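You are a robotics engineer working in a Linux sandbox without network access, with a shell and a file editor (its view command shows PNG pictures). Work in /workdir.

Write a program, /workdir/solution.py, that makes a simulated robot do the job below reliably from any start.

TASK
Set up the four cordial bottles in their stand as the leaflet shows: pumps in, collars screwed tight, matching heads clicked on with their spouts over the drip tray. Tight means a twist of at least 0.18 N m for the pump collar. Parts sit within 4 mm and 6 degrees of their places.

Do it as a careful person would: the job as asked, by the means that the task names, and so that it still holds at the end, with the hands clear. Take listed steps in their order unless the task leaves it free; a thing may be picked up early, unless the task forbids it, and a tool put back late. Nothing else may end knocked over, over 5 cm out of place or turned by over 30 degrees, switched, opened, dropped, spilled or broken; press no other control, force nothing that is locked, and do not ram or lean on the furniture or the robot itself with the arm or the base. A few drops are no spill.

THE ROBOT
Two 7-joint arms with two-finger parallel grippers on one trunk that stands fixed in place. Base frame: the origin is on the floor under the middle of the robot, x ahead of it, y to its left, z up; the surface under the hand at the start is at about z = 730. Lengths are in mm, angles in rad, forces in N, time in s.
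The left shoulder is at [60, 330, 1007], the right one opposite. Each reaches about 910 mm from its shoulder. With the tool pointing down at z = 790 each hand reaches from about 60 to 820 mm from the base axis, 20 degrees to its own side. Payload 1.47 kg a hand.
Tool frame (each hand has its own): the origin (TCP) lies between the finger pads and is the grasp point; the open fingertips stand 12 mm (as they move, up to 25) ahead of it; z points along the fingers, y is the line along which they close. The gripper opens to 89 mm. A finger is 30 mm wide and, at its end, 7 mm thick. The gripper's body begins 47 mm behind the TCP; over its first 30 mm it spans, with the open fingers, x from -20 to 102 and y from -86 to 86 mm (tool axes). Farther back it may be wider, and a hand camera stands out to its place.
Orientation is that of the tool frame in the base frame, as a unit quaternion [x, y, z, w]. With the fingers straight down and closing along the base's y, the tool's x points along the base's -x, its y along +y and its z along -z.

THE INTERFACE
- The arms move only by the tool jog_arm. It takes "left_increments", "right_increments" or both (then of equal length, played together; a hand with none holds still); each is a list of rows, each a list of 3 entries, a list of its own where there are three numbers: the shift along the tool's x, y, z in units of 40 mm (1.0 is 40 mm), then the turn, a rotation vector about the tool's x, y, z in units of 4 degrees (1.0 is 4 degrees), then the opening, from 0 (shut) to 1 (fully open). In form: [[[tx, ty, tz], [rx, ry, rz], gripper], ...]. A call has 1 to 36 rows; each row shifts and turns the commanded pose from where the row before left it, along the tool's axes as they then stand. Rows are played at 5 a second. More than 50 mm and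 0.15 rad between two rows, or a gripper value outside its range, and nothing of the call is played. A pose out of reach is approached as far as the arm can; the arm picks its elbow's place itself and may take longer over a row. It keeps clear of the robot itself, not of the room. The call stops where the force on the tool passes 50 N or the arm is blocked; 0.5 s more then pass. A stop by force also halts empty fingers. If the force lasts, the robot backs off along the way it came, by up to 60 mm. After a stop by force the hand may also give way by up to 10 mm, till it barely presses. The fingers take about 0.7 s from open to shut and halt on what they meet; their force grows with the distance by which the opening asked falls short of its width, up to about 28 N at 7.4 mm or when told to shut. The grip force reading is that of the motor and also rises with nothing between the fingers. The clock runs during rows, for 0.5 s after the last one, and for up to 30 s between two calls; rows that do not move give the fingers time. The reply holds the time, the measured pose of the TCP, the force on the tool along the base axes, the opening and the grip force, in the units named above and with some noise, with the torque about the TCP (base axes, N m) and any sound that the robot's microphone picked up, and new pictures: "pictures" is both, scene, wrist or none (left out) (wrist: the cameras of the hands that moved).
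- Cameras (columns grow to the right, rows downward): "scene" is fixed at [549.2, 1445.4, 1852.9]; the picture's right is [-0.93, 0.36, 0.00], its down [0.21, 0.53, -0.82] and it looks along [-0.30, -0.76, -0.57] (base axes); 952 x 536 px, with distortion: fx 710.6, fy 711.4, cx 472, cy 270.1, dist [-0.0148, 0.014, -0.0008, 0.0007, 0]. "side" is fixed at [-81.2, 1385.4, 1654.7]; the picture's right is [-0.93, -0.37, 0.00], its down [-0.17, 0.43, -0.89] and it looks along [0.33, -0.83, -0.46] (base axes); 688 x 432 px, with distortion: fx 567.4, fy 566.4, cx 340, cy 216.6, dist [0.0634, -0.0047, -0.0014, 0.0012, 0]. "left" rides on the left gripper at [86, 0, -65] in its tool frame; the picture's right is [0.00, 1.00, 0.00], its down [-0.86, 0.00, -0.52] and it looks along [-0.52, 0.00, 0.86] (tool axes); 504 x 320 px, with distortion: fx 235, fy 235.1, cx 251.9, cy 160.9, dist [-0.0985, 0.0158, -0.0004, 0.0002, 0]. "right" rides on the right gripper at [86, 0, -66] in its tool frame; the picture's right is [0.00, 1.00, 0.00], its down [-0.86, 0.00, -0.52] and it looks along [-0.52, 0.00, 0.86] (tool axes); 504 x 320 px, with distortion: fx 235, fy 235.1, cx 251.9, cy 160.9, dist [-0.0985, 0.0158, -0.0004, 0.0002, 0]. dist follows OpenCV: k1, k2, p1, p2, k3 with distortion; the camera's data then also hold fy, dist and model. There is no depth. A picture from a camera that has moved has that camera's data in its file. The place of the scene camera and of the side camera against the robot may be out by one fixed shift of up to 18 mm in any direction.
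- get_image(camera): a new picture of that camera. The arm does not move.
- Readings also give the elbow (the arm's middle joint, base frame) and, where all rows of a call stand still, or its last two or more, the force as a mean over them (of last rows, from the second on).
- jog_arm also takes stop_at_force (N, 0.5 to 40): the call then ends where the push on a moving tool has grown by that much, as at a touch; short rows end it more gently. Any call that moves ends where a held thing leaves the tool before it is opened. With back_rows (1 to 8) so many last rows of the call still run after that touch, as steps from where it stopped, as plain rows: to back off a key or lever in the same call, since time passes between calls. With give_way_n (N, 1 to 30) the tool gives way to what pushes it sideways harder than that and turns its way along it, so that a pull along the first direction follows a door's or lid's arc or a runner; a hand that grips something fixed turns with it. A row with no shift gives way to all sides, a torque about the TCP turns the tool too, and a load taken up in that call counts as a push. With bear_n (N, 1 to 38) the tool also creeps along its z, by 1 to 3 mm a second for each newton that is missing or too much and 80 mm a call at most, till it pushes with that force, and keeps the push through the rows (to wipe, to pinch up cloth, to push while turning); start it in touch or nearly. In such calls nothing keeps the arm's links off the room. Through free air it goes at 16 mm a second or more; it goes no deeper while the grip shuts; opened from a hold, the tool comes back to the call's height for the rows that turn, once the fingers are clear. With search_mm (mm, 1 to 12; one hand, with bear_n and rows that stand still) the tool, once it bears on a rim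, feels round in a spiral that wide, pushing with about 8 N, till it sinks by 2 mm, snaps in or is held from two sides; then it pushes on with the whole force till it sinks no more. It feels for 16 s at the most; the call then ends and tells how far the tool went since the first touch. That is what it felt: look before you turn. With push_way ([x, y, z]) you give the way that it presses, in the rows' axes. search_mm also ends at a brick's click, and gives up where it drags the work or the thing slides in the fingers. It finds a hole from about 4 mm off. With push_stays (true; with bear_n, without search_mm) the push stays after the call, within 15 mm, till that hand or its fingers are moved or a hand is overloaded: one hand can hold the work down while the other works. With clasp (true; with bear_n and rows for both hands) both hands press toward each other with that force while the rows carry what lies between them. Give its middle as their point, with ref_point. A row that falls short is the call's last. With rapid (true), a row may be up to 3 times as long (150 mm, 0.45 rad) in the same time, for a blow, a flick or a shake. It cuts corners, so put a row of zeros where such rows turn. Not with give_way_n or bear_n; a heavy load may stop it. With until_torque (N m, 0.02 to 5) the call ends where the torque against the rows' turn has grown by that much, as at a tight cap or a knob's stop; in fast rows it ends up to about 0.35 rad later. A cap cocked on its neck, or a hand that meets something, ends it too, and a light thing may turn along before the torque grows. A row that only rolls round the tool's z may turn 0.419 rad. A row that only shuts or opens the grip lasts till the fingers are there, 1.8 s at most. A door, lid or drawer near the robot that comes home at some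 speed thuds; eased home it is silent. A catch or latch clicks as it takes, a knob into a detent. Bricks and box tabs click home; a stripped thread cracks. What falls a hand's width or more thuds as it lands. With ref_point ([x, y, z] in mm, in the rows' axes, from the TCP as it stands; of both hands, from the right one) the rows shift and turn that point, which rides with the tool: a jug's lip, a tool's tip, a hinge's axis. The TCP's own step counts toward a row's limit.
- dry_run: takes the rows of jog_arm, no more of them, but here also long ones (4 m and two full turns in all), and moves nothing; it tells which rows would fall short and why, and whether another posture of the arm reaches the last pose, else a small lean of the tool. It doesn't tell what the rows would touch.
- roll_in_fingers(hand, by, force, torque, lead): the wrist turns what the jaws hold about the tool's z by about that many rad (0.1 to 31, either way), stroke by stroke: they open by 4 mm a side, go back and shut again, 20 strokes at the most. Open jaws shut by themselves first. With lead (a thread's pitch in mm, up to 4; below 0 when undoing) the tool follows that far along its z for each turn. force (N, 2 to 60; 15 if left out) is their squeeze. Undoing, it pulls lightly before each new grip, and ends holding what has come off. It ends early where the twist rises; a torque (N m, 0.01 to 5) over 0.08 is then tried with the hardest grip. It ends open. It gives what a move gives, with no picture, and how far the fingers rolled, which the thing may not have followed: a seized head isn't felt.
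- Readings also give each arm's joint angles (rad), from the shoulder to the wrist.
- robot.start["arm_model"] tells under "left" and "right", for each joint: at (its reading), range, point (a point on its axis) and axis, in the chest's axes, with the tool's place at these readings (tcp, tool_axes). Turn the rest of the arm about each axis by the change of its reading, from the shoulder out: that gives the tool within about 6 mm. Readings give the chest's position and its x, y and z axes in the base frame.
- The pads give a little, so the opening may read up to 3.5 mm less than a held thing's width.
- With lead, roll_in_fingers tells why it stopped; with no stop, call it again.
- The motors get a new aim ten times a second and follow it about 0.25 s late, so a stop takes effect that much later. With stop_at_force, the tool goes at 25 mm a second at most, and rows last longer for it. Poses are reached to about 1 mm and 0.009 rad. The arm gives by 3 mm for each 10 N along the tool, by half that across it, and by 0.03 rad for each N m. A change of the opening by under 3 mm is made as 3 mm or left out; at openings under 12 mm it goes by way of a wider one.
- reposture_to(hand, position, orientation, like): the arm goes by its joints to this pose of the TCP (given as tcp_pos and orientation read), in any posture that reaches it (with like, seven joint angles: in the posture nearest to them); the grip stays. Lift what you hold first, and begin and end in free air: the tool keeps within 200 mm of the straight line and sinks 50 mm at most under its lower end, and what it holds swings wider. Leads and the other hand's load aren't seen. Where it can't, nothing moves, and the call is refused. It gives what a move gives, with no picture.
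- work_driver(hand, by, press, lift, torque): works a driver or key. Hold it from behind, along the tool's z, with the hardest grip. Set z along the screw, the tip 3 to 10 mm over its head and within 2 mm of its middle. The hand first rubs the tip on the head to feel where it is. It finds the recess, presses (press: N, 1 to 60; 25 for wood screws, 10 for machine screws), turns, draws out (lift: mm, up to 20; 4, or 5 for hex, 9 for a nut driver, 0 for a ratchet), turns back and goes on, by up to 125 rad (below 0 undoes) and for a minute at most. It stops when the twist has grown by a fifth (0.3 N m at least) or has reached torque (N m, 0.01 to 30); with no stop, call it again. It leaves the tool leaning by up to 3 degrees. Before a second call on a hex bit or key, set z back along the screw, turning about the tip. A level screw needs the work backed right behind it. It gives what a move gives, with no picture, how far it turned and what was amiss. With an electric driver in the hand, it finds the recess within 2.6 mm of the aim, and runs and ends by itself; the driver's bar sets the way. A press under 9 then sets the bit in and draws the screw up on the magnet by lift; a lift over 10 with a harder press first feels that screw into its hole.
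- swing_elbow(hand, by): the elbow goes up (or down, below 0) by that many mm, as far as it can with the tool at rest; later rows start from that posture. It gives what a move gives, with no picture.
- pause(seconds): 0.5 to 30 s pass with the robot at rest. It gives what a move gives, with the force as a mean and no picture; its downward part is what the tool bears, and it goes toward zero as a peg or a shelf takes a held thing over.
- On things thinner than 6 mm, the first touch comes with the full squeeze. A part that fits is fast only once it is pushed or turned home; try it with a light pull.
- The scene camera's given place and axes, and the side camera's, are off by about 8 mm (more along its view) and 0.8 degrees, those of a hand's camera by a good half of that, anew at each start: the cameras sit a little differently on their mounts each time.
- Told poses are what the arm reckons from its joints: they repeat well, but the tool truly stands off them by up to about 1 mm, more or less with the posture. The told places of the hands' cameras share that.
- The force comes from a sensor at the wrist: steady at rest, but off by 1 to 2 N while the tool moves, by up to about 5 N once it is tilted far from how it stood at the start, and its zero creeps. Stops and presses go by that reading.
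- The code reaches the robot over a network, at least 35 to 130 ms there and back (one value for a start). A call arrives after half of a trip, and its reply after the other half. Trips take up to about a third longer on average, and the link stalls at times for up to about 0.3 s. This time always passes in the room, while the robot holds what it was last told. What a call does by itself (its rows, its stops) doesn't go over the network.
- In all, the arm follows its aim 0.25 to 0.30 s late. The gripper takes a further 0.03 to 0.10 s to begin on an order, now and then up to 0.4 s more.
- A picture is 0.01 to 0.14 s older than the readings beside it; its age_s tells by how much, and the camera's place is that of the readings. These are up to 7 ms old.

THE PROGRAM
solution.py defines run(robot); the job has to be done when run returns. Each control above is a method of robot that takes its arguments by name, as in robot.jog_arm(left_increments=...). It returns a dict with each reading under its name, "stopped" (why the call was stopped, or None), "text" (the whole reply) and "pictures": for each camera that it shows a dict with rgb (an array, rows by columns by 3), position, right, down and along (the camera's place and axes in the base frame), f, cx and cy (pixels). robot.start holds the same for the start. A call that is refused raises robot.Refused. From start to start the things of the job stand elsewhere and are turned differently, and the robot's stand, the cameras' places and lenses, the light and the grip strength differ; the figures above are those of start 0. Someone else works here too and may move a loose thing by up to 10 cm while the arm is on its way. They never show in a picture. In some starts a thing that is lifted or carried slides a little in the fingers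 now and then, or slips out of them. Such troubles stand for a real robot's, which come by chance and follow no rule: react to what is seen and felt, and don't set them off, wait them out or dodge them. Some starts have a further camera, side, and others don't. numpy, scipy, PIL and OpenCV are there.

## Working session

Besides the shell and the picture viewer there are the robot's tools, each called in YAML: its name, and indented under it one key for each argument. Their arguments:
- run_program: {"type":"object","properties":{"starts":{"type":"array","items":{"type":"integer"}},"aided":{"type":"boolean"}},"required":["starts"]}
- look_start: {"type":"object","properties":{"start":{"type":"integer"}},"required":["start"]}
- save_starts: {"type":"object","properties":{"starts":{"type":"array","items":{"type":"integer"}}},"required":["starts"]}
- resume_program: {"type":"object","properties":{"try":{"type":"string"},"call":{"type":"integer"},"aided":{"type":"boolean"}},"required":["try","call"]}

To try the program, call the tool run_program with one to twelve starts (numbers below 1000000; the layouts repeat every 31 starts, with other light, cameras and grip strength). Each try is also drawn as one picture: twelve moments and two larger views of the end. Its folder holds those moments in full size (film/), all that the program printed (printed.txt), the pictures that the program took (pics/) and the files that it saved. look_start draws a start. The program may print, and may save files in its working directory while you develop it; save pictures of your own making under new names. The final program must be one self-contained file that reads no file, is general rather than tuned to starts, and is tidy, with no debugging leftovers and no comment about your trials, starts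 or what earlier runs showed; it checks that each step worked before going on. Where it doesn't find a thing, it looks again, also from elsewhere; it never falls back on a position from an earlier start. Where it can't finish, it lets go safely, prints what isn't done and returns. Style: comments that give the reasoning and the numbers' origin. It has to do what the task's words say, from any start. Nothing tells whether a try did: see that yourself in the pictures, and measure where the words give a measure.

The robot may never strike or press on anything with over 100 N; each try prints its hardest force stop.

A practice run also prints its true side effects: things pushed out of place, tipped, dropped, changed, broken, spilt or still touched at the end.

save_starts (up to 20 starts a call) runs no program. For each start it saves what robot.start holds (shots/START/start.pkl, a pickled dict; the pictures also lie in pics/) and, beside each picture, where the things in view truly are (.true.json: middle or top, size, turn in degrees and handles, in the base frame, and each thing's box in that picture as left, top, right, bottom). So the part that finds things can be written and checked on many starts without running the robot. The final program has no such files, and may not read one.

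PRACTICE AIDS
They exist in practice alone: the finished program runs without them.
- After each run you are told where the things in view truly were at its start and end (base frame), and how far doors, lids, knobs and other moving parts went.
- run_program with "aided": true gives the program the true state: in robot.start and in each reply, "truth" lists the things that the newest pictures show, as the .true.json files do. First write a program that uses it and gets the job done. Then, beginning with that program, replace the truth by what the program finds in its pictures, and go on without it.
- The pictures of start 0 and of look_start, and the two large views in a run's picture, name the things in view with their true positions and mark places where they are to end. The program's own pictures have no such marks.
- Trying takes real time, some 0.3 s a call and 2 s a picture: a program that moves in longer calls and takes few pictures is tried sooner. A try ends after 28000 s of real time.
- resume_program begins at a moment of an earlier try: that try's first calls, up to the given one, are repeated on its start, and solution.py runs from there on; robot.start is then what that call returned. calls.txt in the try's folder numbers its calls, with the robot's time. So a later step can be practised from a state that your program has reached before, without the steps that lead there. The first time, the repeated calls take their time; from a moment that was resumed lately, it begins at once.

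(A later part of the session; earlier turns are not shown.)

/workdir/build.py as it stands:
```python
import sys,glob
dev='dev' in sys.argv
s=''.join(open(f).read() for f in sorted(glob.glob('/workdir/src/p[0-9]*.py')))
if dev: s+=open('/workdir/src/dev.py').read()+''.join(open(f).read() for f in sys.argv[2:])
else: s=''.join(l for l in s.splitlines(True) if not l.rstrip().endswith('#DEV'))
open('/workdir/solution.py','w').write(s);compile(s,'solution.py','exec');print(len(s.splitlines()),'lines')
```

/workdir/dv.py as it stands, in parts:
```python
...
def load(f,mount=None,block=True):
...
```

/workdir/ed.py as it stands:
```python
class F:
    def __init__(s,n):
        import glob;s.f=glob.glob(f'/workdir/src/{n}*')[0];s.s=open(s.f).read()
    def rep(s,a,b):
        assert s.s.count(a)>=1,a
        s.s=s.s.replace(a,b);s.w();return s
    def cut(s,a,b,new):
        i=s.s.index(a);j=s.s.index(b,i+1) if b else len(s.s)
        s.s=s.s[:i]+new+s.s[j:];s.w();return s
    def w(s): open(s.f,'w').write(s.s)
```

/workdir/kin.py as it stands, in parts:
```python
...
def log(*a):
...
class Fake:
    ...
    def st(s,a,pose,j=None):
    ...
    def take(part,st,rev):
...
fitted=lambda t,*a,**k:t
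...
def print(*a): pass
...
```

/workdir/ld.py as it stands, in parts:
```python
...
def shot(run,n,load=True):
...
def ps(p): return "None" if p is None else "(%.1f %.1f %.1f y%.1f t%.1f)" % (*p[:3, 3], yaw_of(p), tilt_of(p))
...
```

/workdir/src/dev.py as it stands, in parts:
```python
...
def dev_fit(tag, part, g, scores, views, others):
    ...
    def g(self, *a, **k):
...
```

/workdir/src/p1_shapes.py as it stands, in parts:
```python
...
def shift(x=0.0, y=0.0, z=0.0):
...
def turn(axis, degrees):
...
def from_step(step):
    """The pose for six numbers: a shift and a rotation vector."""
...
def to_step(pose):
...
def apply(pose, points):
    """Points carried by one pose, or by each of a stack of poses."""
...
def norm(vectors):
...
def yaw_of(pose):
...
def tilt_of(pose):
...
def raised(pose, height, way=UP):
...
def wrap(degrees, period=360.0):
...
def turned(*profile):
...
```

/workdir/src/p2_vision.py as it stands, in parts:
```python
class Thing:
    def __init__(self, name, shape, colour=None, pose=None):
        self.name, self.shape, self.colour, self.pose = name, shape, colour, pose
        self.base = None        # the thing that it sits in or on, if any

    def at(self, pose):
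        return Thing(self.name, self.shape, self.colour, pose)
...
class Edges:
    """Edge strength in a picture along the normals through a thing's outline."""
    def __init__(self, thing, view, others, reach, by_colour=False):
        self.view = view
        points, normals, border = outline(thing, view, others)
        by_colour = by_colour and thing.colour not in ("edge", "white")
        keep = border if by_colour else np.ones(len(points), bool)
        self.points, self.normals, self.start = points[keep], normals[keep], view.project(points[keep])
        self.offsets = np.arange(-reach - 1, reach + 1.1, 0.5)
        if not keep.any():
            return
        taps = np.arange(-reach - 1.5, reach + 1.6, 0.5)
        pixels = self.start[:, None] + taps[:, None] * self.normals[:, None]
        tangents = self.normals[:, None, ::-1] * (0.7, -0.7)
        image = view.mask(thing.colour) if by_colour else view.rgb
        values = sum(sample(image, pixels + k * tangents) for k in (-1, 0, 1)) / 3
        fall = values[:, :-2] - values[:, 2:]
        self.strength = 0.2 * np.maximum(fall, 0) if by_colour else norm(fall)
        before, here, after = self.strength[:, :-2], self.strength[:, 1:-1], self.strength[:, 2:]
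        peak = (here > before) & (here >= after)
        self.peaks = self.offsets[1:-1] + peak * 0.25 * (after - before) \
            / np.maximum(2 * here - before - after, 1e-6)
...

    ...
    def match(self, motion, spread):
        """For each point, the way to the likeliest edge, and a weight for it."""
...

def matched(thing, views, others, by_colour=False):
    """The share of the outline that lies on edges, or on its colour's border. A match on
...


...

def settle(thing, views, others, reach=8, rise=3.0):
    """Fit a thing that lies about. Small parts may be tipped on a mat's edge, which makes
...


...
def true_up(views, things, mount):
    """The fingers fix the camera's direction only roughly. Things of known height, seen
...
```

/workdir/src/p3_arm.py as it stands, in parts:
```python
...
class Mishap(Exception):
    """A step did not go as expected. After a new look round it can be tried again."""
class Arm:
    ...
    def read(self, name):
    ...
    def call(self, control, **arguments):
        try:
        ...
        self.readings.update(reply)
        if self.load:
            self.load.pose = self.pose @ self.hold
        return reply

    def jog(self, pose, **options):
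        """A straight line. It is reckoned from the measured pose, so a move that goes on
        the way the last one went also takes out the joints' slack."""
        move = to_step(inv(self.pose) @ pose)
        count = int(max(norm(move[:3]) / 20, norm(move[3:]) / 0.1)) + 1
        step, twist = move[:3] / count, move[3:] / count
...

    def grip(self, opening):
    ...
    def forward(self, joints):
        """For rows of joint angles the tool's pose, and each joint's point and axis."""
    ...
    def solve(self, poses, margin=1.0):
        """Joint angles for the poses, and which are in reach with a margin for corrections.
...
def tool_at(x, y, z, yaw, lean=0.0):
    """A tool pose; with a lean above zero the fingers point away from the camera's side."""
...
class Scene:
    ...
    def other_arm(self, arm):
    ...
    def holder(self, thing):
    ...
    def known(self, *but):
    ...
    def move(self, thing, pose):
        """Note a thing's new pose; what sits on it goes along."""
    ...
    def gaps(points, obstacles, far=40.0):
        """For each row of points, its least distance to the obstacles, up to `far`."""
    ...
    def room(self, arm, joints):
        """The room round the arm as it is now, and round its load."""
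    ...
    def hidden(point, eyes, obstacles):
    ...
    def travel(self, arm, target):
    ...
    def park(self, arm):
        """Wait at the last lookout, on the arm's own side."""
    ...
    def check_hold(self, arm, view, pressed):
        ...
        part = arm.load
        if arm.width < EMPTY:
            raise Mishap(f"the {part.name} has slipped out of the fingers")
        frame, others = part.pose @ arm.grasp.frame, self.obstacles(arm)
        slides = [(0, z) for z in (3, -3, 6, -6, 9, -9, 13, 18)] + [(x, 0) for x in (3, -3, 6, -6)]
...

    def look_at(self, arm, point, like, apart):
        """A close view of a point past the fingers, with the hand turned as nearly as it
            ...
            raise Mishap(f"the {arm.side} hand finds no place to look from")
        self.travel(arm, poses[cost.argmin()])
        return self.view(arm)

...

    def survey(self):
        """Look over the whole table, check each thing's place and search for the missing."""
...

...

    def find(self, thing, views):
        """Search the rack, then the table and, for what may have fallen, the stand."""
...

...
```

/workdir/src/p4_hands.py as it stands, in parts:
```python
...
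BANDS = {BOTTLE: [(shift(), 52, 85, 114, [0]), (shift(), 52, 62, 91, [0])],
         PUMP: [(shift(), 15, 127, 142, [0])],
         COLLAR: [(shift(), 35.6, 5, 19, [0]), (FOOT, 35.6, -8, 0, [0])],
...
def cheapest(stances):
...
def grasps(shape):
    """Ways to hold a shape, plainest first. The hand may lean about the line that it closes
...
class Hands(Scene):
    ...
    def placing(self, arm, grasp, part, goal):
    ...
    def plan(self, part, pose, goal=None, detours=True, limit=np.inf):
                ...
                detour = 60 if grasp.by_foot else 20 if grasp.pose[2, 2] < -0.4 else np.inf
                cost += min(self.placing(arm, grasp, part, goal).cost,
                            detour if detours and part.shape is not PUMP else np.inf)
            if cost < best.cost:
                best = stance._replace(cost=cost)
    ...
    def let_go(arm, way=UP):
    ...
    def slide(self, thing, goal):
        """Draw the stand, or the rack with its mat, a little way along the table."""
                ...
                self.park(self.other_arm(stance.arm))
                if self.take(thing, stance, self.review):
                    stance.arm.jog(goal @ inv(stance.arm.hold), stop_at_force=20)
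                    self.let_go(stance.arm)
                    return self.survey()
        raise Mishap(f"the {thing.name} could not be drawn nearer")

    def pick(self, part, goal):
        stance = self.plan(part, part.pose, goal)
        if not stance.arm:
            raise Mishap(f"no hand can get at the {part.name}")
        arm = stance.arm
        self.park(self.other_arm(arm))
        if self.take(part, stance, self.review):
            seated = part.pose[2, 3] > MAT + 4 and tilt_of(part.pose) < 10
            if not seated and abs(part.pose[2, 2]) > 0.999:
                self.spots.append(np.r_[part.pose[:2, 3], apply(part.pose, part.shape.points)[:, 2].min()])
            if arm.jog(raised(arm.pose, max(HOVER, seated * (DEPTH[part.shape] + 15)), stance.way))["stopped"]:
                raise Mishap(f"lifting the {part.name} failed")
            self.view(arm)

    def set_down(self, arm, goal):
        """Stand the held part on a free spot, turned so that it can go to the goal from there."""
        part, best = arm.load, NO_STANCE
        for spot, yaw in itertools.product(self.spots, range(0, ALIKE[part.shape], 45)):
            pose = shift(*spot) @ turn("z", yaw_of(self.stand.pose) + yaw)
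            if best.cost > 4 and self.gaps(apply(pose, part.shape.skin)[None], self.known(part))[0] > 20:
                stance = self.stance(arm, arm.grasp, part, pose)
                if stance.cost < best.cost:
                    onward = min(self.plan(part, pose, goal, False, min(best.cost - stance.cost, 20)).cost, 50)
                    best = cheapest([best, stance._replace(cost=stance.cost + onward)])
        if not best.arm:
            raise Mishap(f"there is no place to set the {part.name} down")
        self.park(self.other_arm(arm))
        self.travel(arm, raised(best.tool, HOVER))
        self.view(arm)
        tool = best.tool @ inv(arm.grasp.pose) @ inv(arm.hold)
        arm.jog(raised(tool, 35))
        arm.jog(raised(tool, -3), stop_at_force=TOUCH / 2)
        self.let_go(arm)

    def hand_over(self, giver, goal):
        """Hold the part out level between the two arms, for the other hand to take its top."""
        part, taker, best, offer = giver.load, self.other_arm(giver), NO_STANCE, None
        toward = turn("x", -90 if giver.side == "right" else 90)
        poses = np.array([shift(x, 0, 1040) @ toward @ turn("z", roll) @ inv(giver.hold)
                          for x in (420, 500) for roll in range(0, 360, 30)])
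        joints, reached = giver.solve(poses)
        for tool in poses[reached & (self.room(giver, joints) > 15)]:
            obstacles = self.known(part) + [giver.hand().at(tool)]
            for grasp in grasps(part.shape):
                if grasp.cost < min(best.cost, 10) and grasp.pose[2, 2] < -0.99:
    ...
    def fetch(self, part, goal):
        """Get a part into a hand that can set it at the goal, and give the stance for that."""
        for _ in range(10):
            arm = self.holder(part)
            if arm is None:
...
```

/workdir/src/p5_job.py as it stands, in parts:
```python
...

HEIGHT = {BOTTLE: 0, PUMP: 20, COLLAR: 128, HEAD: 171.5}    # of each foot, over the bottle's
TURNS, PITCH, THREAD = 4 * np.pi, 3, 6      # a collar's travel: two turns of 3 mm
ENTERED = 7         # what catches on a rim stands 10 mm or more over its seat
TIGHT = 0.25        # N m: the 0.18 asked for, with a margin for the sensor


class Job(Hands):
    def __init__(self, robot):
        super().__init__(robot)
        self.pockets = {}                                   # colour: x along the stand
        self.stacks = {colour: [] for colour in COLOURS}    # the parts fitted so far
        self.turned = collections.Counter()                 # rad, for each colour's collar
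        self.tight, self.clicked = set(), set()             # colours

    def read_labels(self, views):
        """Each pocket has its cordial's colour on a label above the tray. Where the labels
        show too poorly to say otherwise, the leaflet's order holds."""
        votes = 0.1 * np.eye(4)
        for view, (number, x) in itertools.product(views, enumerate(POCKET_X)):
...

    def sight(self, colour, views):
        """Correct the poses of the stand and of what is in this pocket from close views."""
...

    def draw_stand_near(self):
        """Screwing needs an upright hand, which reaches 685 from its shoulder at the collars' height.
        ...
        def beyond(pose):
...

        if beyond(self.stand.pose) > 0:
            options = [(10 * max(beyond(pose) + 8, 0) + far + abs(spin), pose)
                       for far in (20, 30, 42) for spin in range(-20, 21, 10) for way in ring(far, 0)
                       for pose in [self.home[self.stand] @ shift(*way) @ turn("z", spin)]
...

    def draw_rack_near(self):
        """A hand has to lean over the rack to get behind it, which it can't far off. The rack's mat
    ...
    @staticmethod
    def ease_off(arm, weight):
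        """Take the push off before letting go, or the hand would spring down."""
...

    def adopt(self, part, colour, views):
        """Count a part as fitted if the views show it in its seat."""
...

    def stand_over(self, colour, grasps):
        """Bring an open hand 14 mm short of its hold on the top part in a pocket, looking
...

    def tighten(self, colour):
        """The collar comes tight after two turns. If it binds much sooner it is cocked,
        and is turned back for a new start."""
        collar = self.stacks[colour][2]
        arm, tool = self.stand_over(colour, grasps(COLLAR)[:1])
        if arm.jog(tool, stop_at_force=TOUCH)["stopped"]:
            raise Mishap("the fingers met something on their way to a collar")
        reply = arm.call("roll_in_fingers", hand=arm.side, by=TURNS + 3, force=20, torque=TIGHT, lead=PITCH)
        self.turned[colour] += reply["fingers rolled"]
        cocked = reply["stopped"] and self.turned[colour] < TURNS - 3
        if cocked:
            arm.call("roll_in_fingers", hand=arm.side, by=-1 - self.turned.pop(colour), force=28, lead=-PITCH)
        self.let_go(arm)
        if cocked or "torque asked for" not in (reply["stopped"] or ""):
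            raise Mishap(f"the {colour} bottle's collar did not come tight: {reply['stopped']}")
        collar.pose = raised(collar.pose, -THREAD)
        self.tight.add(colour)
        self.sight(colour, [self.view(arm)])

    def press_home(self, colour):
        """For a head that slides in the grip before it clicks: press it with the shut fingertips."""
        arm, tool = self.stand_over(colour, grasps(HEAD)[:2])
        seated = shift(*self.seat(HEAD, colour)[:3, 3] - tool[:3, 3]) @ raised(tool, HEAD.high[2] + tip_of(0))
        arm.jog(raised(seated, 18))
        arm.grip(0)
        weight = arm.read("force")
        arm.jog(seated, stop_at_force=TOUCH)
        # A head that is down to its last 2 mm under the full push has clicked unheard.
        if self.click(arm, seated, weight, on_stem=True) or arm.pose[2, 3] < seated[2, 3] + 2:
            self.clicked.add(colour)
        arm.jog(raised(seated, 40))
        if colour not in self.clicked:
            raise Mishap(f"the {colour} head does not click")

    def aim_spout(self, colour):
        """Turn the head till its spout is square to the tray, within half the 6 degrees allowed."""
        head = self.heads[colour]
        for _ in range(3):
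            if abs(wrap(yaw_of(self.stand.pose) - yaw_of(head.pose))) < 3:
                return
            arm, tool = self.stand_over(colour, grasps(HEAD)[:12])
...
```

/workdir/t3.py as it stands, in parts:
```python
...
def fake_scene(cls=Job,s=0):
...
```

```bash
cd /workdir && python3 - <<'E'
from ed import F
F('p2').rep('''        by_colour = by_colour and thing.colour not in ("edge", "white")
''','''        glare = thing.shape is COLLAR and norm(thing.middle - view.eye) < 260   # as bright as the mat
        by_colour = by_colour and not glare and thing.colour not in ("edge", "white")
''').cut('def matched(','def settle(','''def matched(things, views, others, by_colour=False):
    """The share of the outline of one or more things that lies on edges, or on their colours'
    borders. A match on one side only, as along a mat's edge, is discounted, and twenty
    points count as missed, so that a mere glimpse proves little."""
    total, count = 0.0, 20
    for thing, view in itertools.product(np.atleast_1d(things), views):
        edges = Edges(thing, view, others, 2, by_colour)
        if len(edges.points):
            weight = edges.match(np.eye(4), 1.3 if by_colour else 0.8)[1]
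            total += max(weight.sum() - norm((weight - weight.mean()) @ edges.normals), 0)
            count += len(weight)
    return total / count


def agreement(things, views, others):
    """From 0 to 1, how well both edges and colours bear out that the things are there."""
    return np.sqrt(matched(things, views, others) * matched(things, views, others, True))


''')

p=F('p3')
p.rep('''        if self.load:
            self.load.pose = self.pose @ self.hold
        return reply
''','''        if self.load and self.width < EMPTY:
            lost, self.load.pose, self.load = self.load.name, None, None
            raise Mishap(f"the {lost} has slipped out of the fingers")
        if self.load:
            self.load.pose = self.pose @ self.hold
        return reply
''').rep('''        if arm.width < EMPTY:
            raise Mishap(f"the {part.name} has slipped out of the fingers")
''','').rep('''    def jog(self, pose, **options):
        """A straight line. It is reckoned from the measured pose, so a move that goes on
        the way the last one went also takes out the joints' slack."""''','''    def jog(self, pose, pace=0.1, **options):
        """A straight line, turning by `pace` rad a row at most. It is reckoned from the measured
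        pose, so a move that goes on the way the last one went also takes out the joints' slack."""''').rep('norm(move[3:]) / 0.1)','norm(move[3:]) / pace)')
p.cut('    def survey(self):','    def find(self','''    def look_further(self, views):
        """Views from four more places, chosen to show what the things have hidden of the table."""
        points = np.insert(GRID[15:160:6, 35:-40:6], 2, MAT + 10, -1).reshape(-1, 3)

        def shown(camera, points):      # in the picture, ahead of the fingers and not far off
            x, y, z = apply(inv(camera), points).T
            return (abs(x) < 0.9 * z) & (-0.6 * z < y) & (y < 0) & (z < 520) \\
                & ~self.hidden(camera[:3, 3], points, self.known())

        count, more = np.sum([shown(view.pose, points) for view in views], 0), []
        points, count = points[count < 2], count[count < 2]
        for arm in self.arms:
            poses = np.array([tool_at(x, arm.pivots[0, 1] + y, 1040, yaw, -10) for x in (380, 520, 660)
                              for y in (-200, 0, 200) for yaw in range(0, 360, 60)])
            joints, reached = arm.solve(poses)
            poses = poses[reached & (self.room(arm, joints) > 30)]
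            shows = np.array([shown(pose @ arm.mount, points) for pose in poses])
            for _ in range(min(len(poses), 2)):
                best = np.argmax(shows @ 0.3 ** count * np.random.uniform(0.5, 1, len(poses)))  # anew each time
                count += shows[best]
                self.travel(arm, poses[best])
                more.append(self.view(arm))
            self.park(arm)
        return more

    def survey(self):
        """Look over the whole table, check each thing's place and search for the missing."""
        first = self.stand.pose is None
        self.park(self.arms[1])
        tours = {arm: self.tour(arm) for arm in self.arms}
        views = sum(tours.values(), [])
        for things in [self.things[:2], self.things[:2], self.things] if first else []:
            self.take_stock(things, views)
            for arm, tour in tours.items() if self.known(self.leaflet) else ():
                arm.mount = true_up(tour, self.known(self.leaflet), arm.mount)
        self.take_stock(self.things, views)
        if len(self.known()) < len(self.things):
            views += self.look_further(views)
            self.take_stock(self.things, views)
        return views

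    def take_stock(self, things, views):
        for thing in things:
            loose = thing.base is not self.stand and not self.holder(thing)
            if thing.pose is not None and loose and not self.refit(thing, views, close=False):
                if thing is self.stand:
                    self.find(thing, views)
                else:
                    thing.pose = thing.base = None
        for thing in things:
            if thing.pose is None:
                self.find(thing, views)

    def refit(self, thing, views, close=True):
        """Correct the pose of a thing and of what sits on it, and tell whether the views bear it
        out. Close views come from one side only, so they must be clear to change how a part lies."""
        group = [thing] + [rider for rider in self.known() if rider.base is thing]
        others = self.known(*group, *(arm.load for arm in self.arms))

        def slid(sigma, reach):
            return fit([(view, group) for view in views], shift(*thing.middle), sigma, others, reach) @ thing.pose

        def judged(measure, pose):
            moved = [member.at(pose @ inv(thing.pose) @ member.pose) for member in group]
            return measure(moved, views, others + moved)

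        if thing.base:      # it has a mm or two of play
            poses = [slid((1.5, 1.5, 0, 0, 0, 0.03), 4)]
        elif len(RESTS[thing.shape]) == 1:
            poses = [slid((10, 10, 0, 0, 0, 0.1), reach) for reach in (8, 20)]
        else:               # a collar's two ends look much the same
            ends = [shift(), shift(z=COLLAR.high[2]) @ turn("y", 180)][:1 + (close and thing.shape is COLLAR)]
            poses = [slid((15, 15, 0, 0, 0, 0.3), 8)] if close else []
            poses += [settle(thing.at(thing.pose @ end), views, others, 8, 0.1 if close else 3).pose for end in ends]
        pose = max(poses, key=lambda pose: judged(matched, pose) + 0.04 * (pose is poses[0]))
        if close: dev_fit("refit", thing, thing.at(pose), judged(agreement, pose), views, others)  #DEV
        if judged(agreement, pose) < (THERE if close else SEEN):
            return False
        self.move(thing, pose)
        return True

''')

p=F('p4')
p.rep('''         PUMP: [(shift(), 15, 127, 142, [0])],''','''         PUMP: [(shift(), 15, 127, 142, [0]), (FOOT, 16.6, -117, -88, [0])],''')
p.rep('''                cost += min(self.placing(arm, grasp, part, goal).cost,
                            detour if detours and part.shape is not PUMP else np.inf)
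''','''                cost += min(self.placing(arm, grasp, part, goal).cost, detour if detours else np.inf)
''')
p.rep('''                if self.take(thing, stance, self.review):
                    stance.arm.jog(goal @ inv(stance.arm.hold), stop_at_force=20)
                    self.let_go(stance.arm)
                    return self.survey()
        raise Mishap(f"the {thing.name} could not be drawn nearer")
''','''                if self.take(thing, stance, self.review):
                    stance.arm.load = None      # it is never lifted
                    stance.arm.jog(goal @ inv(thing.pose) @ stance.arm.pose, stop_at_force=20)
                    self.let_go(stance.arm)
                    self.move(thing, goal)
                    self.survey()
                    return
''')
p.rep('''            if not seated and abs(part.pose[2, 2]) > 0.999:
                self.spots.append(np.r_[part.pose[:2, 3], apply(part.pose, part.shape.points)[:, 2].min()])
''','''            if not seated and abs(part.pose[2, :3]).max() > 0.999 and part.lowest < MAT + 1:
                self.spots.append(np.r_[(part.pose @ (0, 0, part.shape.high[2] / 2, 1))[:2], part.lowest])
''')
p.cut('    def set_down(','    def hand_over(','''    def set_down(self, arm, goal):
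        """Stand the held part on a free spot, or a pump in the rack, so that it can go to
        the goal from there."""
        part, best = arm.load, NO_STANCE
        if part.shape is PUMP and self.rack.pose is not None:
            base, rise, poses = self.rack, DEPTH[PUMP] + 25, [self.rack.pose @ shift(x, 0, 8) for x in SLOT_X]
        else:
            base, rise, poses = None, HOVER, [shift(*spot) @ turn("z", yaw_of(self.stand.pose) + yaw)
                                              for spot in self.spots for yaw in range(0, ALIKE[part.shape], 45)]
        for pose in poses:
            if best.cost > 4 and self.gaps(apply(pose, part.shape.skin)[None], self.known(part, base))[0] > 20:
                stance = self.stance(arm, arm.grasp, part, pose, rise)
                if stance.cost < best.cost:
                    onward = min(self.plan(part, pose, goal, False, min(best.cost - stance.cost, 20)).cost, 50)
                    best = cheapest([best, stance._replace(cost=stance.cost + onward)])
        if not best.arm:
            raise Mishap(f"there is no place to set the {part.name} down")
        self.park(self.other_arm(arm))
        self.travel(arm, raised(best.tool, rise))
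        self.view(arm)
        tool = best.tool @ inv(arm.grasp.pose) @ inv(arm.hold)
        arm.jog(raised(tool, rise - 20))
        arm.jog(raised(tool, -8), stop_at_force=TOUCH / 2)
        if arm.pose[2, 3] > tool[2, 3] + 15:
            arm.jog(raised(tool, rise))
            raise Mishap(f"something is in the way of setting the {part.name} down")
        self.let_go(arm)
        part.pose, part.base = best.tool @ inv(arm.grasp.pose), base

''')

p=F('p5')
p.cut('HEIGHT = ','    def read_labels','''HEIGHT = {BOTTLE: 0, PUMP: 20, COLLAR: 128, HEAD: 171.5}    # of each foot, over the bottle's
ENTERED = {BOTTLE: 20, PUMP: 20, COLLAR: 6, HEAD: 8}        # caught on a rim, a part stands higher than that
TURNS, PITCH, THREAD = 4 * np.pi, 3, 6      # a collar's travel: two turns of 3 mm
TIGHT = 0.25        # N m: the 0.18 asked for, with a margin of twice the sensor's noise
ROUNDS = 25         # how often the job is taken up again before it is given up


class Job(Hands):
    def __init__(self, robot):
        super().__init__(robot)
        self.pockets = {}                                   # colour: x along the stand
        self.order = []                                     # the colours, as they are taken in each step
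        self.home = {}                                      # where the stand and the rack stood at first
        self.stacks = {colour: [] for colour in COLOURS}    # the parts fitted so far
        self.turned = collections.Counter()                 # rad, for each colour's collar
        self.tight, self.clicked = set(), set()             # colours

''')
p.cut('    def sight(','    def draw_stand_near','''    def next_parts(self, colour):
        """The parts that could go into this pocket next."""
        parts = ([self.bottles[colour]], self.pumps, self.collars, [self.heads[colour]], [])
        return [part for part in parts[len(self.stacks[colour])] if part.base is not self.stand]

    def sight(self, colour, views):
        """Correct the poses of the stand and of what is in this pocket from close views. The
        parts start from the middles of their pockets each time, so that no errors add up."""
        for pocket, stack in self.stacks.items():
            for part in stack:
                part.pose = shift(*(self.seat(BOTTLE, pocket) - part.pose)[:2, 3]) @ part.pose
        if not self.refit(self.stand, views):
            raise Mishap("the stand is not where it was")
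        for part in self.stacks[colour][-2:]:
            self.refit(part, views)

    def adopt(self, part, colour, views, close=True):
        """Count a part as fitted if the views show it in its seat."""
        seat, top, others = self.seat(part.shape, colour), (0, 0, part.shape.high[2], 1), self.known(part)
        guesses = [fitted(part.at(pose), views, shift(*(pose @ top)[:3]), (2, 2, 0.3, 0.01, 0.01, 0.05), others)
                   for pose in (seat, part.pose) if pose is not None]
        seen = max(guesses, key=lambda guess: matched(guess, views, others))
        dev_fit("confirm", part.at(seat), seen, agreement(seen, views, others), views, others)  #DEV
        if agreement(seen, views, others) < (THERE if close else SEEN) or norm((seen.pose - seat) @ top) > 6:
            return False
        part.pose = shift(*(seen.pose @ top)[:2], seat[2, 3]) @ turn("z", yaw_of(seen.pose))
        part.base = self.stand
        self.stacks[colour].append(part)
        return True

    def take_stock(self, things, views):
        """Also look into the stand: a part may have fallen out of its seat, or into it."""
        super().take_stock(things, views)
        for colour in self.pockets:
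            for part in self.stacks[colour][-1:]:
                if not self.refit(part, views):
                    part.pose = part.base = None
                    self.find(self.stacks[colour].pop(), views)
            for part in self.next_parts(colour):
                near = part.pose is None or norm((part.pose - self.seat(part.shape, colour))[:3, 3]) < 25
                if near and not self.holder(part) and self.adopt(part, colour, views, close=False):
                    break

''')
p.rep("        if beyond(self.stand.pose) > 0:","        if beyond(self.stand.pose) > 0 and not any(self.stacks.values()):")
p.rep("for far in (20, 30, 42) for spin","for far in (20, 30, 40) for spin")
p.cut('    def draw_rack_near','    def ease_off','''    def draw_rack_near(self, wanted):
        """A hand has to lean over the rack to get at a part behind it, which it can't far off.
        The rack's mat is then drawn 38 mm nearer. It is 280 wide and ends 260 before the rack,
        near the table's edge, so parts on the table there are moved first."""
        home = self.home[self.rack] @ turn("z", 180 * (self.home[self.rack][0, 1] < 0))
        goal = shift(*(raised(home, -38, home[:3, 1]) - self.rack.pose)[:2, 3]) @ self.rack.pose
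        if norm((goal - self.rack.pose)[:2, 3]) < 10 or (abs(inv(home) @ wanted.pose)[:2, 3] > (200, 80)).any():
            raise Mishap(f"no hand can get at the {wanted.name}")
        for part in self.known(self.stand, self.rack, self.leaflet):
            local = apply(inv(home) @ part.pose, part.shape.skin)
            if part.lowest < MAT - 3 and ((abs(local[:, 0]) < 145) & (local[:, 1] < -230) & (local[:, 2] < 6)).any():
                self.pick(part, None)
                self.set_down(self.holder(part), None)
        self.slide(self.rack, goal)

    def install(self, part, colour):
        """Fetch a part, set it into its seat, and see that it stays there."""
        stance = self.fetch(part, self.seat(part.shape, colour))
        arm, stack, depth = stance.arm, self.stacks[colour], DEPTH[part.shape]
        spin = inv(self.seat(part.shape, colour)) @ stance.tool @ arm.hold
        self.clicked.discard(colour)

        def tool(height):
            return raised(self.seat(part.shape, colour) @ spin @ inv(arm.hold), height)

        def entered():
            return arm.pose[2, 3] < tool(ENTERED[part.shape])[2, 3]

        self.park(self.other_arm(arm))
        mouth = self.seat(part.shape, colour)[:3, 3] + (depth - 20 * (len(stack) > 1)) * UP
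        for attempt in range(3):
            # The part hides its seat at the last, so the first look is from the side.
            views = [self.look_at(arm, mouth, stance.tool, [self.stand] + stack, attempt > 0)]
            self.sight(colour, views)
            self.travel(arm, tool(depth + 25))
            for _ in range(3):
                arm.jog(tool(depth + 14))
                views.append(self.view(arm))
                self.sight(colour, views)
                if norm((arm.pose - tool(depth + 14))[:3, 3]) < 3:
                    break
            arm.jog(tool(depth + 4), stop_at_force=TOUCH)
            weight = arm.read("force")
            arm.jog(tool(-6), stop_at_force=TOUCH)
            log("  down: left %.1f" % (arm.pose - tool(0))[2, 3], "lateral", (arm.pose - tool(0))[:2, 3].round(1))  #DEV
            if part.shape is HEAD:
                if self.click(arm, tool(0), weight, entered()):
                    self.clicked.add(colour)
                    break
                self.view(arm)      # the head may have slid up in the fingers
            elif not entered():
                arm.jog(tool(-6), stop_at_force=TOUCH)      # it may only have rubbed
                if attempt and not entered():
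                    arm.jog(arm.pose, bear_n=8, search_mm=5, push_way=(-arm.pose[2, :3]).tolist())
            if entered():
                break
            arm.jog(raised(arm.pose, (tool(depth + 25) - arm.pose)[2, 3]))
        else:
            self.set_down(arm, self.seat(part.shape, colour))       # for a fresh hold
            raise Mishap(f"the {part.name} does not go into its seat")
        self.ease_off(arm, weight)
        self.let_go(arm)
        if not self.adopt(part, colour, [self.view(arm)]):
            raise Mishap(f"the {part.name} did not stay in its seat")

    def click(self, arm, seated, weight, on_stem):
        """Press a head down its stem till it snaps, which takes up to some 35 N; the first
        4 mm go with under half of that. The arm bends aside by 0.1 mm for each N, so each
        step also steers it back over the stem."""
        first = arm.pose[2, 3]
        for _ in range(40):
            reply = arm.jog(shift(*0.6 * (seated - arm.pose)[:2, 3], -1.5) @ arm.pose)
            snapped = "snap" in reply["text"] or "click" in reply["text"]
            push, height = norm(arm.read("force") - weight), arm.pose[2, 3]
            on_stem |= height < first - 1.5
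            if snapped or reply["stopped"] or push > (43 if on_stem else 19) or height < seated[2, 3] - 5:
                break
        self.ease_off(arm, weight)
        return snapped

    @staticmethod
''')
p.cut('    def adopt(self, part, colour, views):','    def stand_over','')
p.cut('    def tighten(','    def press_home','''    def tighten(self, colour):
        """The collar runs free for two turns and then comes tight within 0.1 rad. At 0.35 N m or
        so the whole stand would turn, so the last of the way is gone slowly and with a push
        that holds the stand down. A collar that binds early is cocked, and is turned back."""
        collar = self.stacks[colour][2]
        arm, tool = self.stand_over(colour, grasps(COLLAR)[:1])
        sunk = THREAD * min(self.turned[colour] / TURNS, 1)
        if arm.jog(raised(tool, -sunk), stop_at_force=TOUCH)["stopped"]:
            raise Mishap("the fingers met something on their way to a collar")

        def twist(by, pace, torque):
            start = arm.pose
            stopped = arm.jog(start @ from_step([0, 0, PITCH * by / (2 * np.pi), 0, 0, by]), pace,
                              until_torque=torque)["stopped"]
            self.turned[colour] += to_step(inv(start) @ arm.pose)[5]
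            return "torque" in (stopped or "")

        if (free := TURNS - 0.8 - self.turned[colour]) > 1:
            self.turned[colour] += arm.call("roll_in_fingers", hand=arm.side, by=free, force=20,
                                            torque=0.07, lead=PITCH)["fingers rolled"]
        for _ in range(8):
            joints = arm.read("joint angles")
            joints[6] = -0.8 * np.sign(arm.axes[6] @ arm.tool[:3, 2])   # the wrist has room for a stroke
            arm.jog(arm.pose @ turn("z", yaw_of(inv(arm.pose) @ arm.forward(joints[None])[0][0])))
            arm.grip(0)
            if twist(1.4, 0.04, 0.08):
                if self.turned[colour] < TURNS - 3:
                    arm.call("roll_in_fingers", hand=arm.side, by=-1 - self.turned.pop(colour), force=28, lead=-PITCH)
                    break
                weight = arm.read("force")
                arm.jog(raised(arm.pose, -3))
                if twist(0.25, 0.01, TIGHT):
                    collar.pose = raised(collar.pose, -THREAD)
                    self.tight.add(colour)
                self.ease_off(arm, weight)
                break
            arm.grip(arm.grasp.width + GAPE)
        self.let_go(arm)
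        if colour not in self.tight:
            raise Mishap(f"the {colour} bottle's collar did not come tight")
        self.sight(colour, [self.view(arm)])

''')
p.rep('''        # A head that is down to its last 2 mm under the full push has clicked unheard.
        if self.click(arm, seated, weight, on_stem=True) or arm.pose[2, 3] < seated[2, 3] + 2:''','''        # A head that stays down on its stem under the full push has clicked unheard.
        if self.click(arm, seated, weight, True) or arm.pose[2, 3] < seated[2, 3] + 4:''')
p.cut('    def aim_spout(',None,'''    def askew(self, colour):
        """By how many degrees a head's spout is off being square to the tray."""
        return wrap(yaw_of(self.heads[colour].pose) - yaw_of(self.stand.pose))

    def aim_spout(self, colour):
        head = self.heads[colour]
        arm, tool = self.stand_over(colour, grasps(HEAD)[:12])
        if arm.jog(tool, stop_at_force=TOUCH)["stopped"]:
            raise Mishap(f"the fingers met something on their way to the {head.name}")
        arm.grip(0)
        arm.jog(head.pose @ turn("z", -self.askew(colour)) @ inv(head.pose) @ arm.pose, 0.04, until_torque=0.12)
        head.pose = head.pose @ turn("z", yaw_of(arm.pose @ inv(tool)))
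        self.let_go(arm)
        self.sight(colour, [self.view(arm)])

    def put(self, colour):
        """Fit the next part; of parts that are all alike, the one in hand or the easiest."""
        parts = self.next_parts(colour)
        loose = [part for part in parts if self.holder(part)] or [part for part in parts if part.pose is not None]
        if not loose:
            raise Mishap(f"no {parts[0].name} is to be seen")
        best, cost = loose[0], np.inf
        for arm in self.arms:
            if arm.load not in (None, best):
                self.set_down(arm, None)
        if not self.holder(best):
            for part in loose:
                plan = self.plan(part, part.pose, self.seat(part.shape, colour), limit=cost)
                if plan.arm:
                    best, cost = part, plan.cost
            if cost == np.inf:
                self.draw_rack_near(best)
        self.install(best, colour)

    def steps_left(self):
        """What is still to do, in the leaflet's order: the way to do it, the colour, and what
        is amiss. A spout may be 6 degrees off; the pictures are good to 2."""
        for level, kind in enumerate(("bottle", "pump", "collar", "head")):
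            for colour in self.order or COLOURS:
                fitted_in = len(self.stacks[colour]) > level
                if not fitted_in:
                    yield self.put, colour, f"the {kind} is not in place"
                if kind == "collar" and colour not in self.tight:
                    yield self.tighten, colour, "the collar is not tight"
                if kind == "head" and colour not in self.clicked:
                    yield self.press_home, colour, "the head is not clicked on"
                if kind == "head" and fitted_in and abs(self.askew(colour)) > 4:
                    yield self.aim_spout, colour, "the spout is askew"

    def look_round(self):
        for arm in self.arms:
            if not arm.load and arm.opening == 0 and arm.width > EMPTY:     # stopped with a hand on the work
                self.let_go(arm)
        views = self.survey()
        if self.stand.pose is None or self.rack.pose is None:
            raise Mishap("the stand or the pump rack is not to be seen")
        if not self.pockets:
            self.read_labels(views)
            self.home = {thing: thing.pose for thing in (self.stand, self.rack)}
            # The pockets farthest from the small parts come first, while there is most choice.
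            self.order = sorted(COLOURS, key=lambda c: -norm(self.seat(BOTTLE, c)[:3, 3] - self.arms[1].pivots[0]))
        if not any(arm.load for arm in self.arms):
            self.draw_stand_near()

    def work(self):
        """Each round begins with a look at everything. The job is done when that shows
        nothing left to do; the hands are then high up and clear."""
        for _ in range(ROUNDS):
            colour = None
            try:
                self.look_round()
                if not any(self.steps_left()):
                    return
                for _ in range(30):
                    for step, colour, _ in itertools.islice(self.steps_left(), 1):
                        step(colour)
            except Mishap as mishap:
                print(f"Looking round again: {mishap}.")
                log("MISHAP", mishap)  #DEV
                if colour and not any(arm.load for arm in self.arms):   # the others may clear the way
                    self.order.remove(colour)
                    self.order.append(colour)

    def leave(self):
        """Set down what is still held, take the hands clear and tell what is not done."""
        for arm in self.arms:
            try:
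                if arm.load:
                    self.set_down(arm, None)
                self.park(arm)
            except Mishap as mishap:
                print(f"The {arm.side} hand stays where it is: {mishap}.")
        for _, colour, fault in self.steps_left():
            print(f"Not done at the {colour} bottle: {fault}.")


def run(robot):
    job = Job(robot)
    try:
        job.work()
    finally:
        job.leave()
''')
F('p3').rep('def look_at(self, arm, point, like, apart):','def look_at(self, arm, point, like, apart, pressed):').rep('''        self.travel(arm, poses[cost.argmin()])
        return self.view(arm)''','''        self.travel(arm, poses[cost.argmin()])
        return self.view(arm, pressed)''')
F('p4').cut('    def pick(','    def set_down','''    def pick(self, part, goal):
        for _ in range(4):
            stance = self.plan(part, part.pose, goal)
            if not stance.arm:
                break
            arm = stance.arm
            self.park(self.other_arm(arm))
            if self.take(part, stance, self.review):
                seated = part.pose[2, 3] > MAT + 4 and tilt_of(part.pose) < 10
                if abs(part.pose[2, :3]).max() > 0.999 and part.lowest < MAT + 2:
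                    self.spots.append(np.r_[(part.pose @ (0, 0, part.shape.high[2] / 2, 1))[:2], part.lowest])
                if arm.jog(raised(arm.pose, max(HOVER, seated * (DEPTH[part.shape] + 15)), stance.way))["stopped"]:
                    raise Mishap(f"lifting the {part.name} failed")
                self.view(arm)
                return
        raise Mishap(f"no hand can get at the {part.name}")

''').rep("        for _ in range(10):\n            arm = self.holder(part)","        for _ in range(8):\n            arm = self.holder(part)")
E
cat kin.py; python3 build.py dev
```

```text
# kinematic dry run of the planner on true layouts: kin.py starts...
exec(open('/workdir/ld.py').read().split('if __name__')[0])
import types
from lay import truth
VERB='-v' in sys.argv
def log(*a):
    if VERB or a[0]=='MISHAP': OUT.append(' '.join(map(str,a)))
class Fake:
    class Refused(Exception): pass
    def __init__(s,n): s.start=pickle.load(open(f'shots/{n%31}/start.pkl','rb'));s.n=0;s.w=0
    def st(s,a,pose,j=None):
        if j is None:
            J_,ok=a.solve([pose],0);j=J_[0]
            if not ok[0]: OUT.append('JOG out of reach '+ps(pose@DOWN))
        s.n+=1
        return {a.side+'_tcp_pos':pose[:3,3],a.side+'_orientation':Rotation.from_matrix(pose[:3,:3]).as_quat(),a.side+'_joint angles':j,'stopped':None,'text':'snap'}
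    def reposture_to(s,hand,position,orientation,like):
        p=shift(*position);p[:3,:3]=Rotation.from_quat(orientation).as_matrix();return s.st(s.J.arms[hand=='right'],p,np.array(like))
    def jog_arm(s,**k):
        a=s.J.arms['right_increments' in k];p=a.pose
        for t,r,g in k[a.side+'_increments']: p=p@from_step(np.r_[40*np.array(t),np.radians(4*np.array(r))])
        if a.load and k.get('stop_at_force')==TOUCH/2: p=raised(p,3)
        elif a.load and k.get('stop_at_force')==TOUCH:
            lo=TABLE+POCKET_FLOOR+HEIGHT[a.load.shape]+6*(a.load.shape is COLLAR);p=raised(p,max(0,lo-(p@a.hold)[2,3]))
        R=s.st(a,p);R[a.side+'_gripper_width']=g*89 if g else (a.grasp.width if a.load else s.w);return R
    def roll_in_fingers(s,hand,**k):
        a=s.J.arms[hand=='right'];return dict(s.st(a,raised(a.pose,-6)),stopped='torque asked for',**{'fingers rolled':12.6})
def setup(n):
    R=Fake(n);J=Job(R);R.J=J
    for a in J.arms: a.mount=NOM
    T=true_things(truth(n));K=pickle.load(open(f'v/known{n}.pkl','rb')) if os.path.exists(f'v/known{n}.pkl') else None
    for i,t in enumerate(J.things):
        if K: t.pose=K[i]
        else:
            c=[x for x in T if x.shape is t.shape and x.colour==t.colour]
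            if c: t.pose=c[0].pose;T.remove(c[0])
        if t.shape is PUMP: t.base=J.rack
        if t.shape is COLLAR and t.pose[2,2]<-.9: t.pose=t.pose@shift(z=19)@turn('y',180)
    def survey():
        J.park(J.arms[1])
        for a in J.arms:
            for l in LOOKOUTS[a.side]: J.travel(a,tool_at(*l))
        return []
    J.survey=survey;J.view=lambda a:None;J.refit=lambda *a,**k:True
    tk=J.take
    def take(part,st,rev):
        R.w=st.grasp.width;OUT.append('%s%s:%s%.0f'%(part.colour[0] if part.shape in(BOTTLE,HEAD) else '',part.name.split()[-1][0].upper(),st.arm.side[0],st.cost)+(' '+ps(st.tool@DOWN) if VERB else ''));return tk(part,st,lambda *a:0)
    J.take=take
    for nm in ('set_down','hand_over','slide'):
        def w(*a,f=getattr(J,nm),nm=nm): OUT.append(nm);return f(*a)
        setattr(J,nm,w)
    return J,R
fitted=lambda t,*a,**k:t
agreement=lambda *a:1
print_=print
def print(*a): pass
if __name__=='__main__':
  for n in [int(a) for a in sys.argv[1:] if a!='-v']:
    OUT=[];t0=time.time();J,R=setup(n)
    try: J.work()
    except Mishap as e: OUT.append('CRASH %s'%e)
    print_(n,'%.0fs'%(time.time()-t0),R.n,('\n' if VERB else ' ').join(OUT),flush=True)
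1782 lines
```

```bash
cd /workdir && python3 - <<'E'
from ed import F
p=F('p5')
p.rep('''                for _ in range(30):
                    for step, colour, _ in itertools.islice(self.steps_left(), 1):
                        step(colour)
''','''                while any(self.steps_left()):
                    step, colour, _ = next(self.steps_left())
                    step(colour)
''')
p.rep('''        self.let_go(arm)
        self.sight(colour, [self.view(arm)])

    def put(''','''        self.let_go(arm)
        self.sight(colour, [self.view(arm)])
        if abs(self.askew(colour)) > SQUARE:
            raise Mishap(f"the {head.name}'s spout does not stay square to the tray")

    def put(''').rep('''abs(self.askew(colour)) > 4:''','''abs(self.askew(colour)) > SQUARE:''').rep('''the colour, and what
        is amiss. A spout may be 6 degrees off; the pictures are good to 2."""''','''the colour, and what is amiss."""''').rep(
'''ROUNDS = 25 ''','''SQUARE = 4          # degrees: the 6 allowed, less what the pictures may be off by
ROUNDS = 25 ''')
p.rep('''                if not self.refit(part, views):
                    part.pose''','''                fast = colour in {COLLAR: self.tight, HEAD: self.clicked}.get(part.shape, ())
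                if not self.refit(part, views) and not fast:
                    part.pose''')
p.rep('''        self.clicked.discard(colour)
''','''        self.clicked.discard(colour)
        self.turned[colour] = 0
''')
p.rep('''                self.pick(part, None)
                self.set_down(self.holder(part), None)
        self.slide(self.rack, goal)
''','''                spots = list(self.spots)
                self.pick(part, None)
                self.spots = spots
                self.set_down(self.holder(part), None)
        self.spots = [spot for spot in self.spots if abs(apply(inv(home), spot[None])[0, 0]) > 170]
        self.slide(self.rack, goal)
        if self.rack.pose is None or norm((goal - self.rack.pose)[:2, 3]) > 10:
            raise Mishap("the rack could not be drawn nearer")
''').rep('''                self.draw_rack_near(best)
        self.install(best, colour)''','''                return self.draw_rack_near(best)
        return self.install(best, colour)''')
p.rep('''                    self.set_down(arm, None)
                self.park(arm)''','''                    self.set_down(arm, None, [arm.load.lay])
                self.park(arm)''').rep('''            if arm.load not in (None, best):
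                self.set_down(arm, None)''','''            if arm.load not in (None, best):
                self.set_down(arm, None, [arm.load.lay])''')
F('p4').rep('''    def set_down(self, arm, goal):
        """Stand the held part on a free spot, or a pump in the rack, so that it can go to
        the goal from there."""''','''    def set_down(self, arm, goal, more=()):
        """Stand the held part on a free spot, or a pump in the rack, or leave it at one of
        `more` poses, so that it can go to the goal from there."""''').rep('        for pose in poses:\n            if best.cost > 4 and self.gaps(apply(pose, part.shape.skin)[None], self.known(part, base))[0] > 20:',
'''        poses = [pose for pose in poses if self.gaps(apply(pose, part.shape.skin)[None], self.known(part, base)) > 20]
        for pose in [*poses, *more]:
            if best.cost > 4:''').rep('''                seated = part.pose[2, 3] > MAT + 4 and tilt_of(part.pose) < 10
                if abs''','''                part.lay = part.pose
                seated = part.pose[2, 3] > MAT + 4 and tilt_of(part.pose) < 10
                if abs''')
F('p1').rep('''        self.base = None        # the thing that it sits in or on, if any
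''','''        self.base = None        # the thing that it sits in or on, if any
        self.lay = None         # the pose that it was last picked up from
''')
s=open('kin.py').read()
s=s.replace("J.view=lambda a:None","J.view=lambda *a:None").replace("        R=s.st(a,p);R[","        R=s.st(a,p);R['stopped']='torque' if 'until_torque' in k else None;R[").replace("agreement=lambda *a:1","agreement=matched=lambda *a:1").replace("'fingers rolled':12.6","'fingers rolled':11.8")
open('kin.py','w').write(s)
E
cat > t17.py <<'E'
# replay close refits offline with the current code: t17.py name runs...
from t3 import *
import re
name=sys.argv[1];OUT=[]
def dev_fit(tag,t,g,sc,views,others): OUT.append((g,sc))
import ld;ld.dev_fit=dev_fit
rng=np.random.default_rng(0)
for d in sum([sorted(glob.glob('runs/'+a)) for a in sys.argv[2:]],[]):
    run=d.split('/')[-1];J=fake_scene();A=[];N=[];last=None
    for l in open(d+'/log.txt'):
        m=re.match(r'\[(\d+) \d+s\]\s+refit#\d+ (?:\w+ )?%s \(([-\d.]+) ([-\d.]+) ([-\d.]+)'%name,l)
        if not m or float(m[4])>742: continue
        p=np.array([float(m[i]) for i in (2,3,4)]);v=shot(run,int(m[1]))
        for t,x in zip(J.things,v.T): t.pose=x.pose;t.base=None
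        for a in J.arms: a.load=None
        if v.D['load'] is not None: J.arms[0].load=J.things[v.D['load']]
        for t in J.things[3:]:
            if t.pose is None or t is J.arms[0].load: continue
            if (abs((inv(J.stand.pose)@t.pose)[:2,3])<(140,60)).all(): t.base=J.stand
            elif t.shape is PUMP: t.base=J.rack
            if t.base is J.stand:
                q=inv(J.stand.pose)@t.pose;q[:2,3]=min(POCKET_X,key=lambda x:abs(x-q[0,3])),POCKET_Y;t.pose=J.stand.pose@q
        t=min([t for t in J.known() if t.name.endswith(name)],key=lambda t:norm(t.pose[:3,3]-p))
        tr=min([x for x in v.D['truth'] if x['name'].endswith(name)],key=lambda x:norm(x['centre']-t.middle))
        home=t.pose
        if name=='stand': J.move(t,t.pose@shift(*rng.normal(0,3,2))@turn('z',rng.normal(0,2)))
        J.refit(t,[v]);g,sc=OUT[-1];c=apply(g.pose,np.array([(0,-22.5*(t.shape is HEAD),t.shape.high[2]/2)]))[0];e=c-tr['centre']
        A.append((norm(e[:2]),sc))
        if norm(e[:2])>2.5 or sc<.25 or abs(tilt_of(g.pose)-tr['tilt'])>5: print('  ',run,m[1],e.round(1),'%.2f'%sc,ps(g.pose),tr['yaw'],tr['tilt'])
        if len(A)%3==0:
            a=rng.uniform(0,7);r=rng.uniform(40,100);J.move(t,shift(r*np.cos(a),r*np.sin(a))@home);J.refit(t,[v]);g,sc=OUT[-1]
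            if norm((g.pose-home)[:2,3])>8: N.append(sc)
    if A: A=np.array(A);print(run,len(A),'err',np.percentile(A[:,0],[50,100]).round(1),'agr',np.percentile(A[:,1],[0,50]).round(2),'neg',np.sort(N)[-3:].round(2),flush=True)
E
python3 build.py dev; (python3 t17.py stand 016_start79 016_start69 016_start76 > v/a.txt 2>&1 & (python3 t17.py collar '016_*'; python3 t17.py head '016_*') > v/b.txt 2>&1; wait); cat v/a.txt v/b.txt
```

```text
1793 lines
016_start79 48 err [0.8 1.8] agr [0.35 0.47] neg [0.29 0.34 0.41]
   016_start69 375 [ 8.8 -2.2 -0. ] 0.36 (589.8 219.8 730.0 y172.1 t0.0) 172.0 0
016_start69 48 err [0.5 9.1] agr [0.35 0.52] neg [0.24 0.27 0.29]
   016_start76 69 [-6.1 -1.9 -0. ] 0.00 (471.9 26.1 730.0 y13.4 t0.0) 15.0 0
   016_start76 341 [ 1.9 -2.  -0. ] 0.38 (479.9 27.0 730.0 y14.3 t0.0) 14.0 0
016_start76 42 err [1.4 6.4] agr [0.   0.49] neg [0.19 0.22 0.32]
016_start63 4 err [0.7 0.9] agr [0.49 0.55] neg [0.06]
016_start69 8 err [0.5 0.9] agr [0.54 0.66] neg [0.04 0.17]
016_start70 8 err [0.5 0.9] agr [0.26 0.39] neg [0.03 0.05]
016_start72 10 err [0.7 0.8] agr [0.42 0.5 ] neg [0.02 0.07 0.08]
   016_start75 313 [ 3.4 -1.   2.5] 0.29 (657.4 -151.0 736.0 y-0.0 t0.0) 48.0 11
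   016_start75 346 [ 4.2 -1.1  2.5] 0.28 (658.2 -151.1 736.0 y-0.0 t0.0) 48.0 11
   016_start75 379 [ 5.7 -1.6  4.7] 0.31 (658.7 -152.2 738.2 y-0.2 t7.3) 48.0 11
016_start75 7 err [1.2 5.9] agr [0.28 0.52] neg [0.02 0.06]
016_start76 9 err [0.8 1.6] agr [0.27 0.49] neg [0.04 0.06 0.1 ]
016_start79 8 err [0.8 0.9] agr [0.52 0.58] neg [0.1 0.3]
016_start84 10 err [0.3 0.5] agr [0.39 0.46] neg [0.04 0.04 0.05]
   016_start69 510 [ -80.2 -436.3 -180.5] 0.58 (557.3 -236.9 736.0 y-94.1 t0.0) 167.0 2
   016_start69 512 [ -79.9 -436.4 -180.5] 0.54 (557.6 -236.8 736.0 y-93.7 t0.0) 167.0 2
016_start69 8 err [  0.5 443.6] agr [0.44 0.54] neg [0. 0.]
   016_start76 381 [-40.8  92.1   0.5] 0.42 (346.3 -303.2 736.0 y-41.9 t0.0) 5.0 0
   016_start76 383 [-41.   91.7   0.5] 0.41 (346.0 -303.6 736.0 y-42.0 t0.0) 5.0 0
016_start76 4 err [ 50.8 100.7] agr [0.41 0.44] neg [0.]
   016_start79 578 [ -68.  -311.8 -180.5] 0.55 (482.5 -230.0 736.0 y90.7 t0.0) -166.0 1
   016_start79 580 [ -68.  -311.7 -180.5] 0.55 (482.5 -229.9 736.0 y90.5 t0.0) -166.0 1
016_start79 8 err [  1.1 319.1] agr [0.41 0.58] neg [0. 0.]Traceback (most recent call last):
  File "<stdin>", line 60, in <module>
  File "/workdir/ed.py", line 5, in rep
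    assert s.s.count(a)>=1,a
           ^^^^^^^^^^^^^^^
AssertionError:         self.base = None        # the thing that it sits in or on, if any
```

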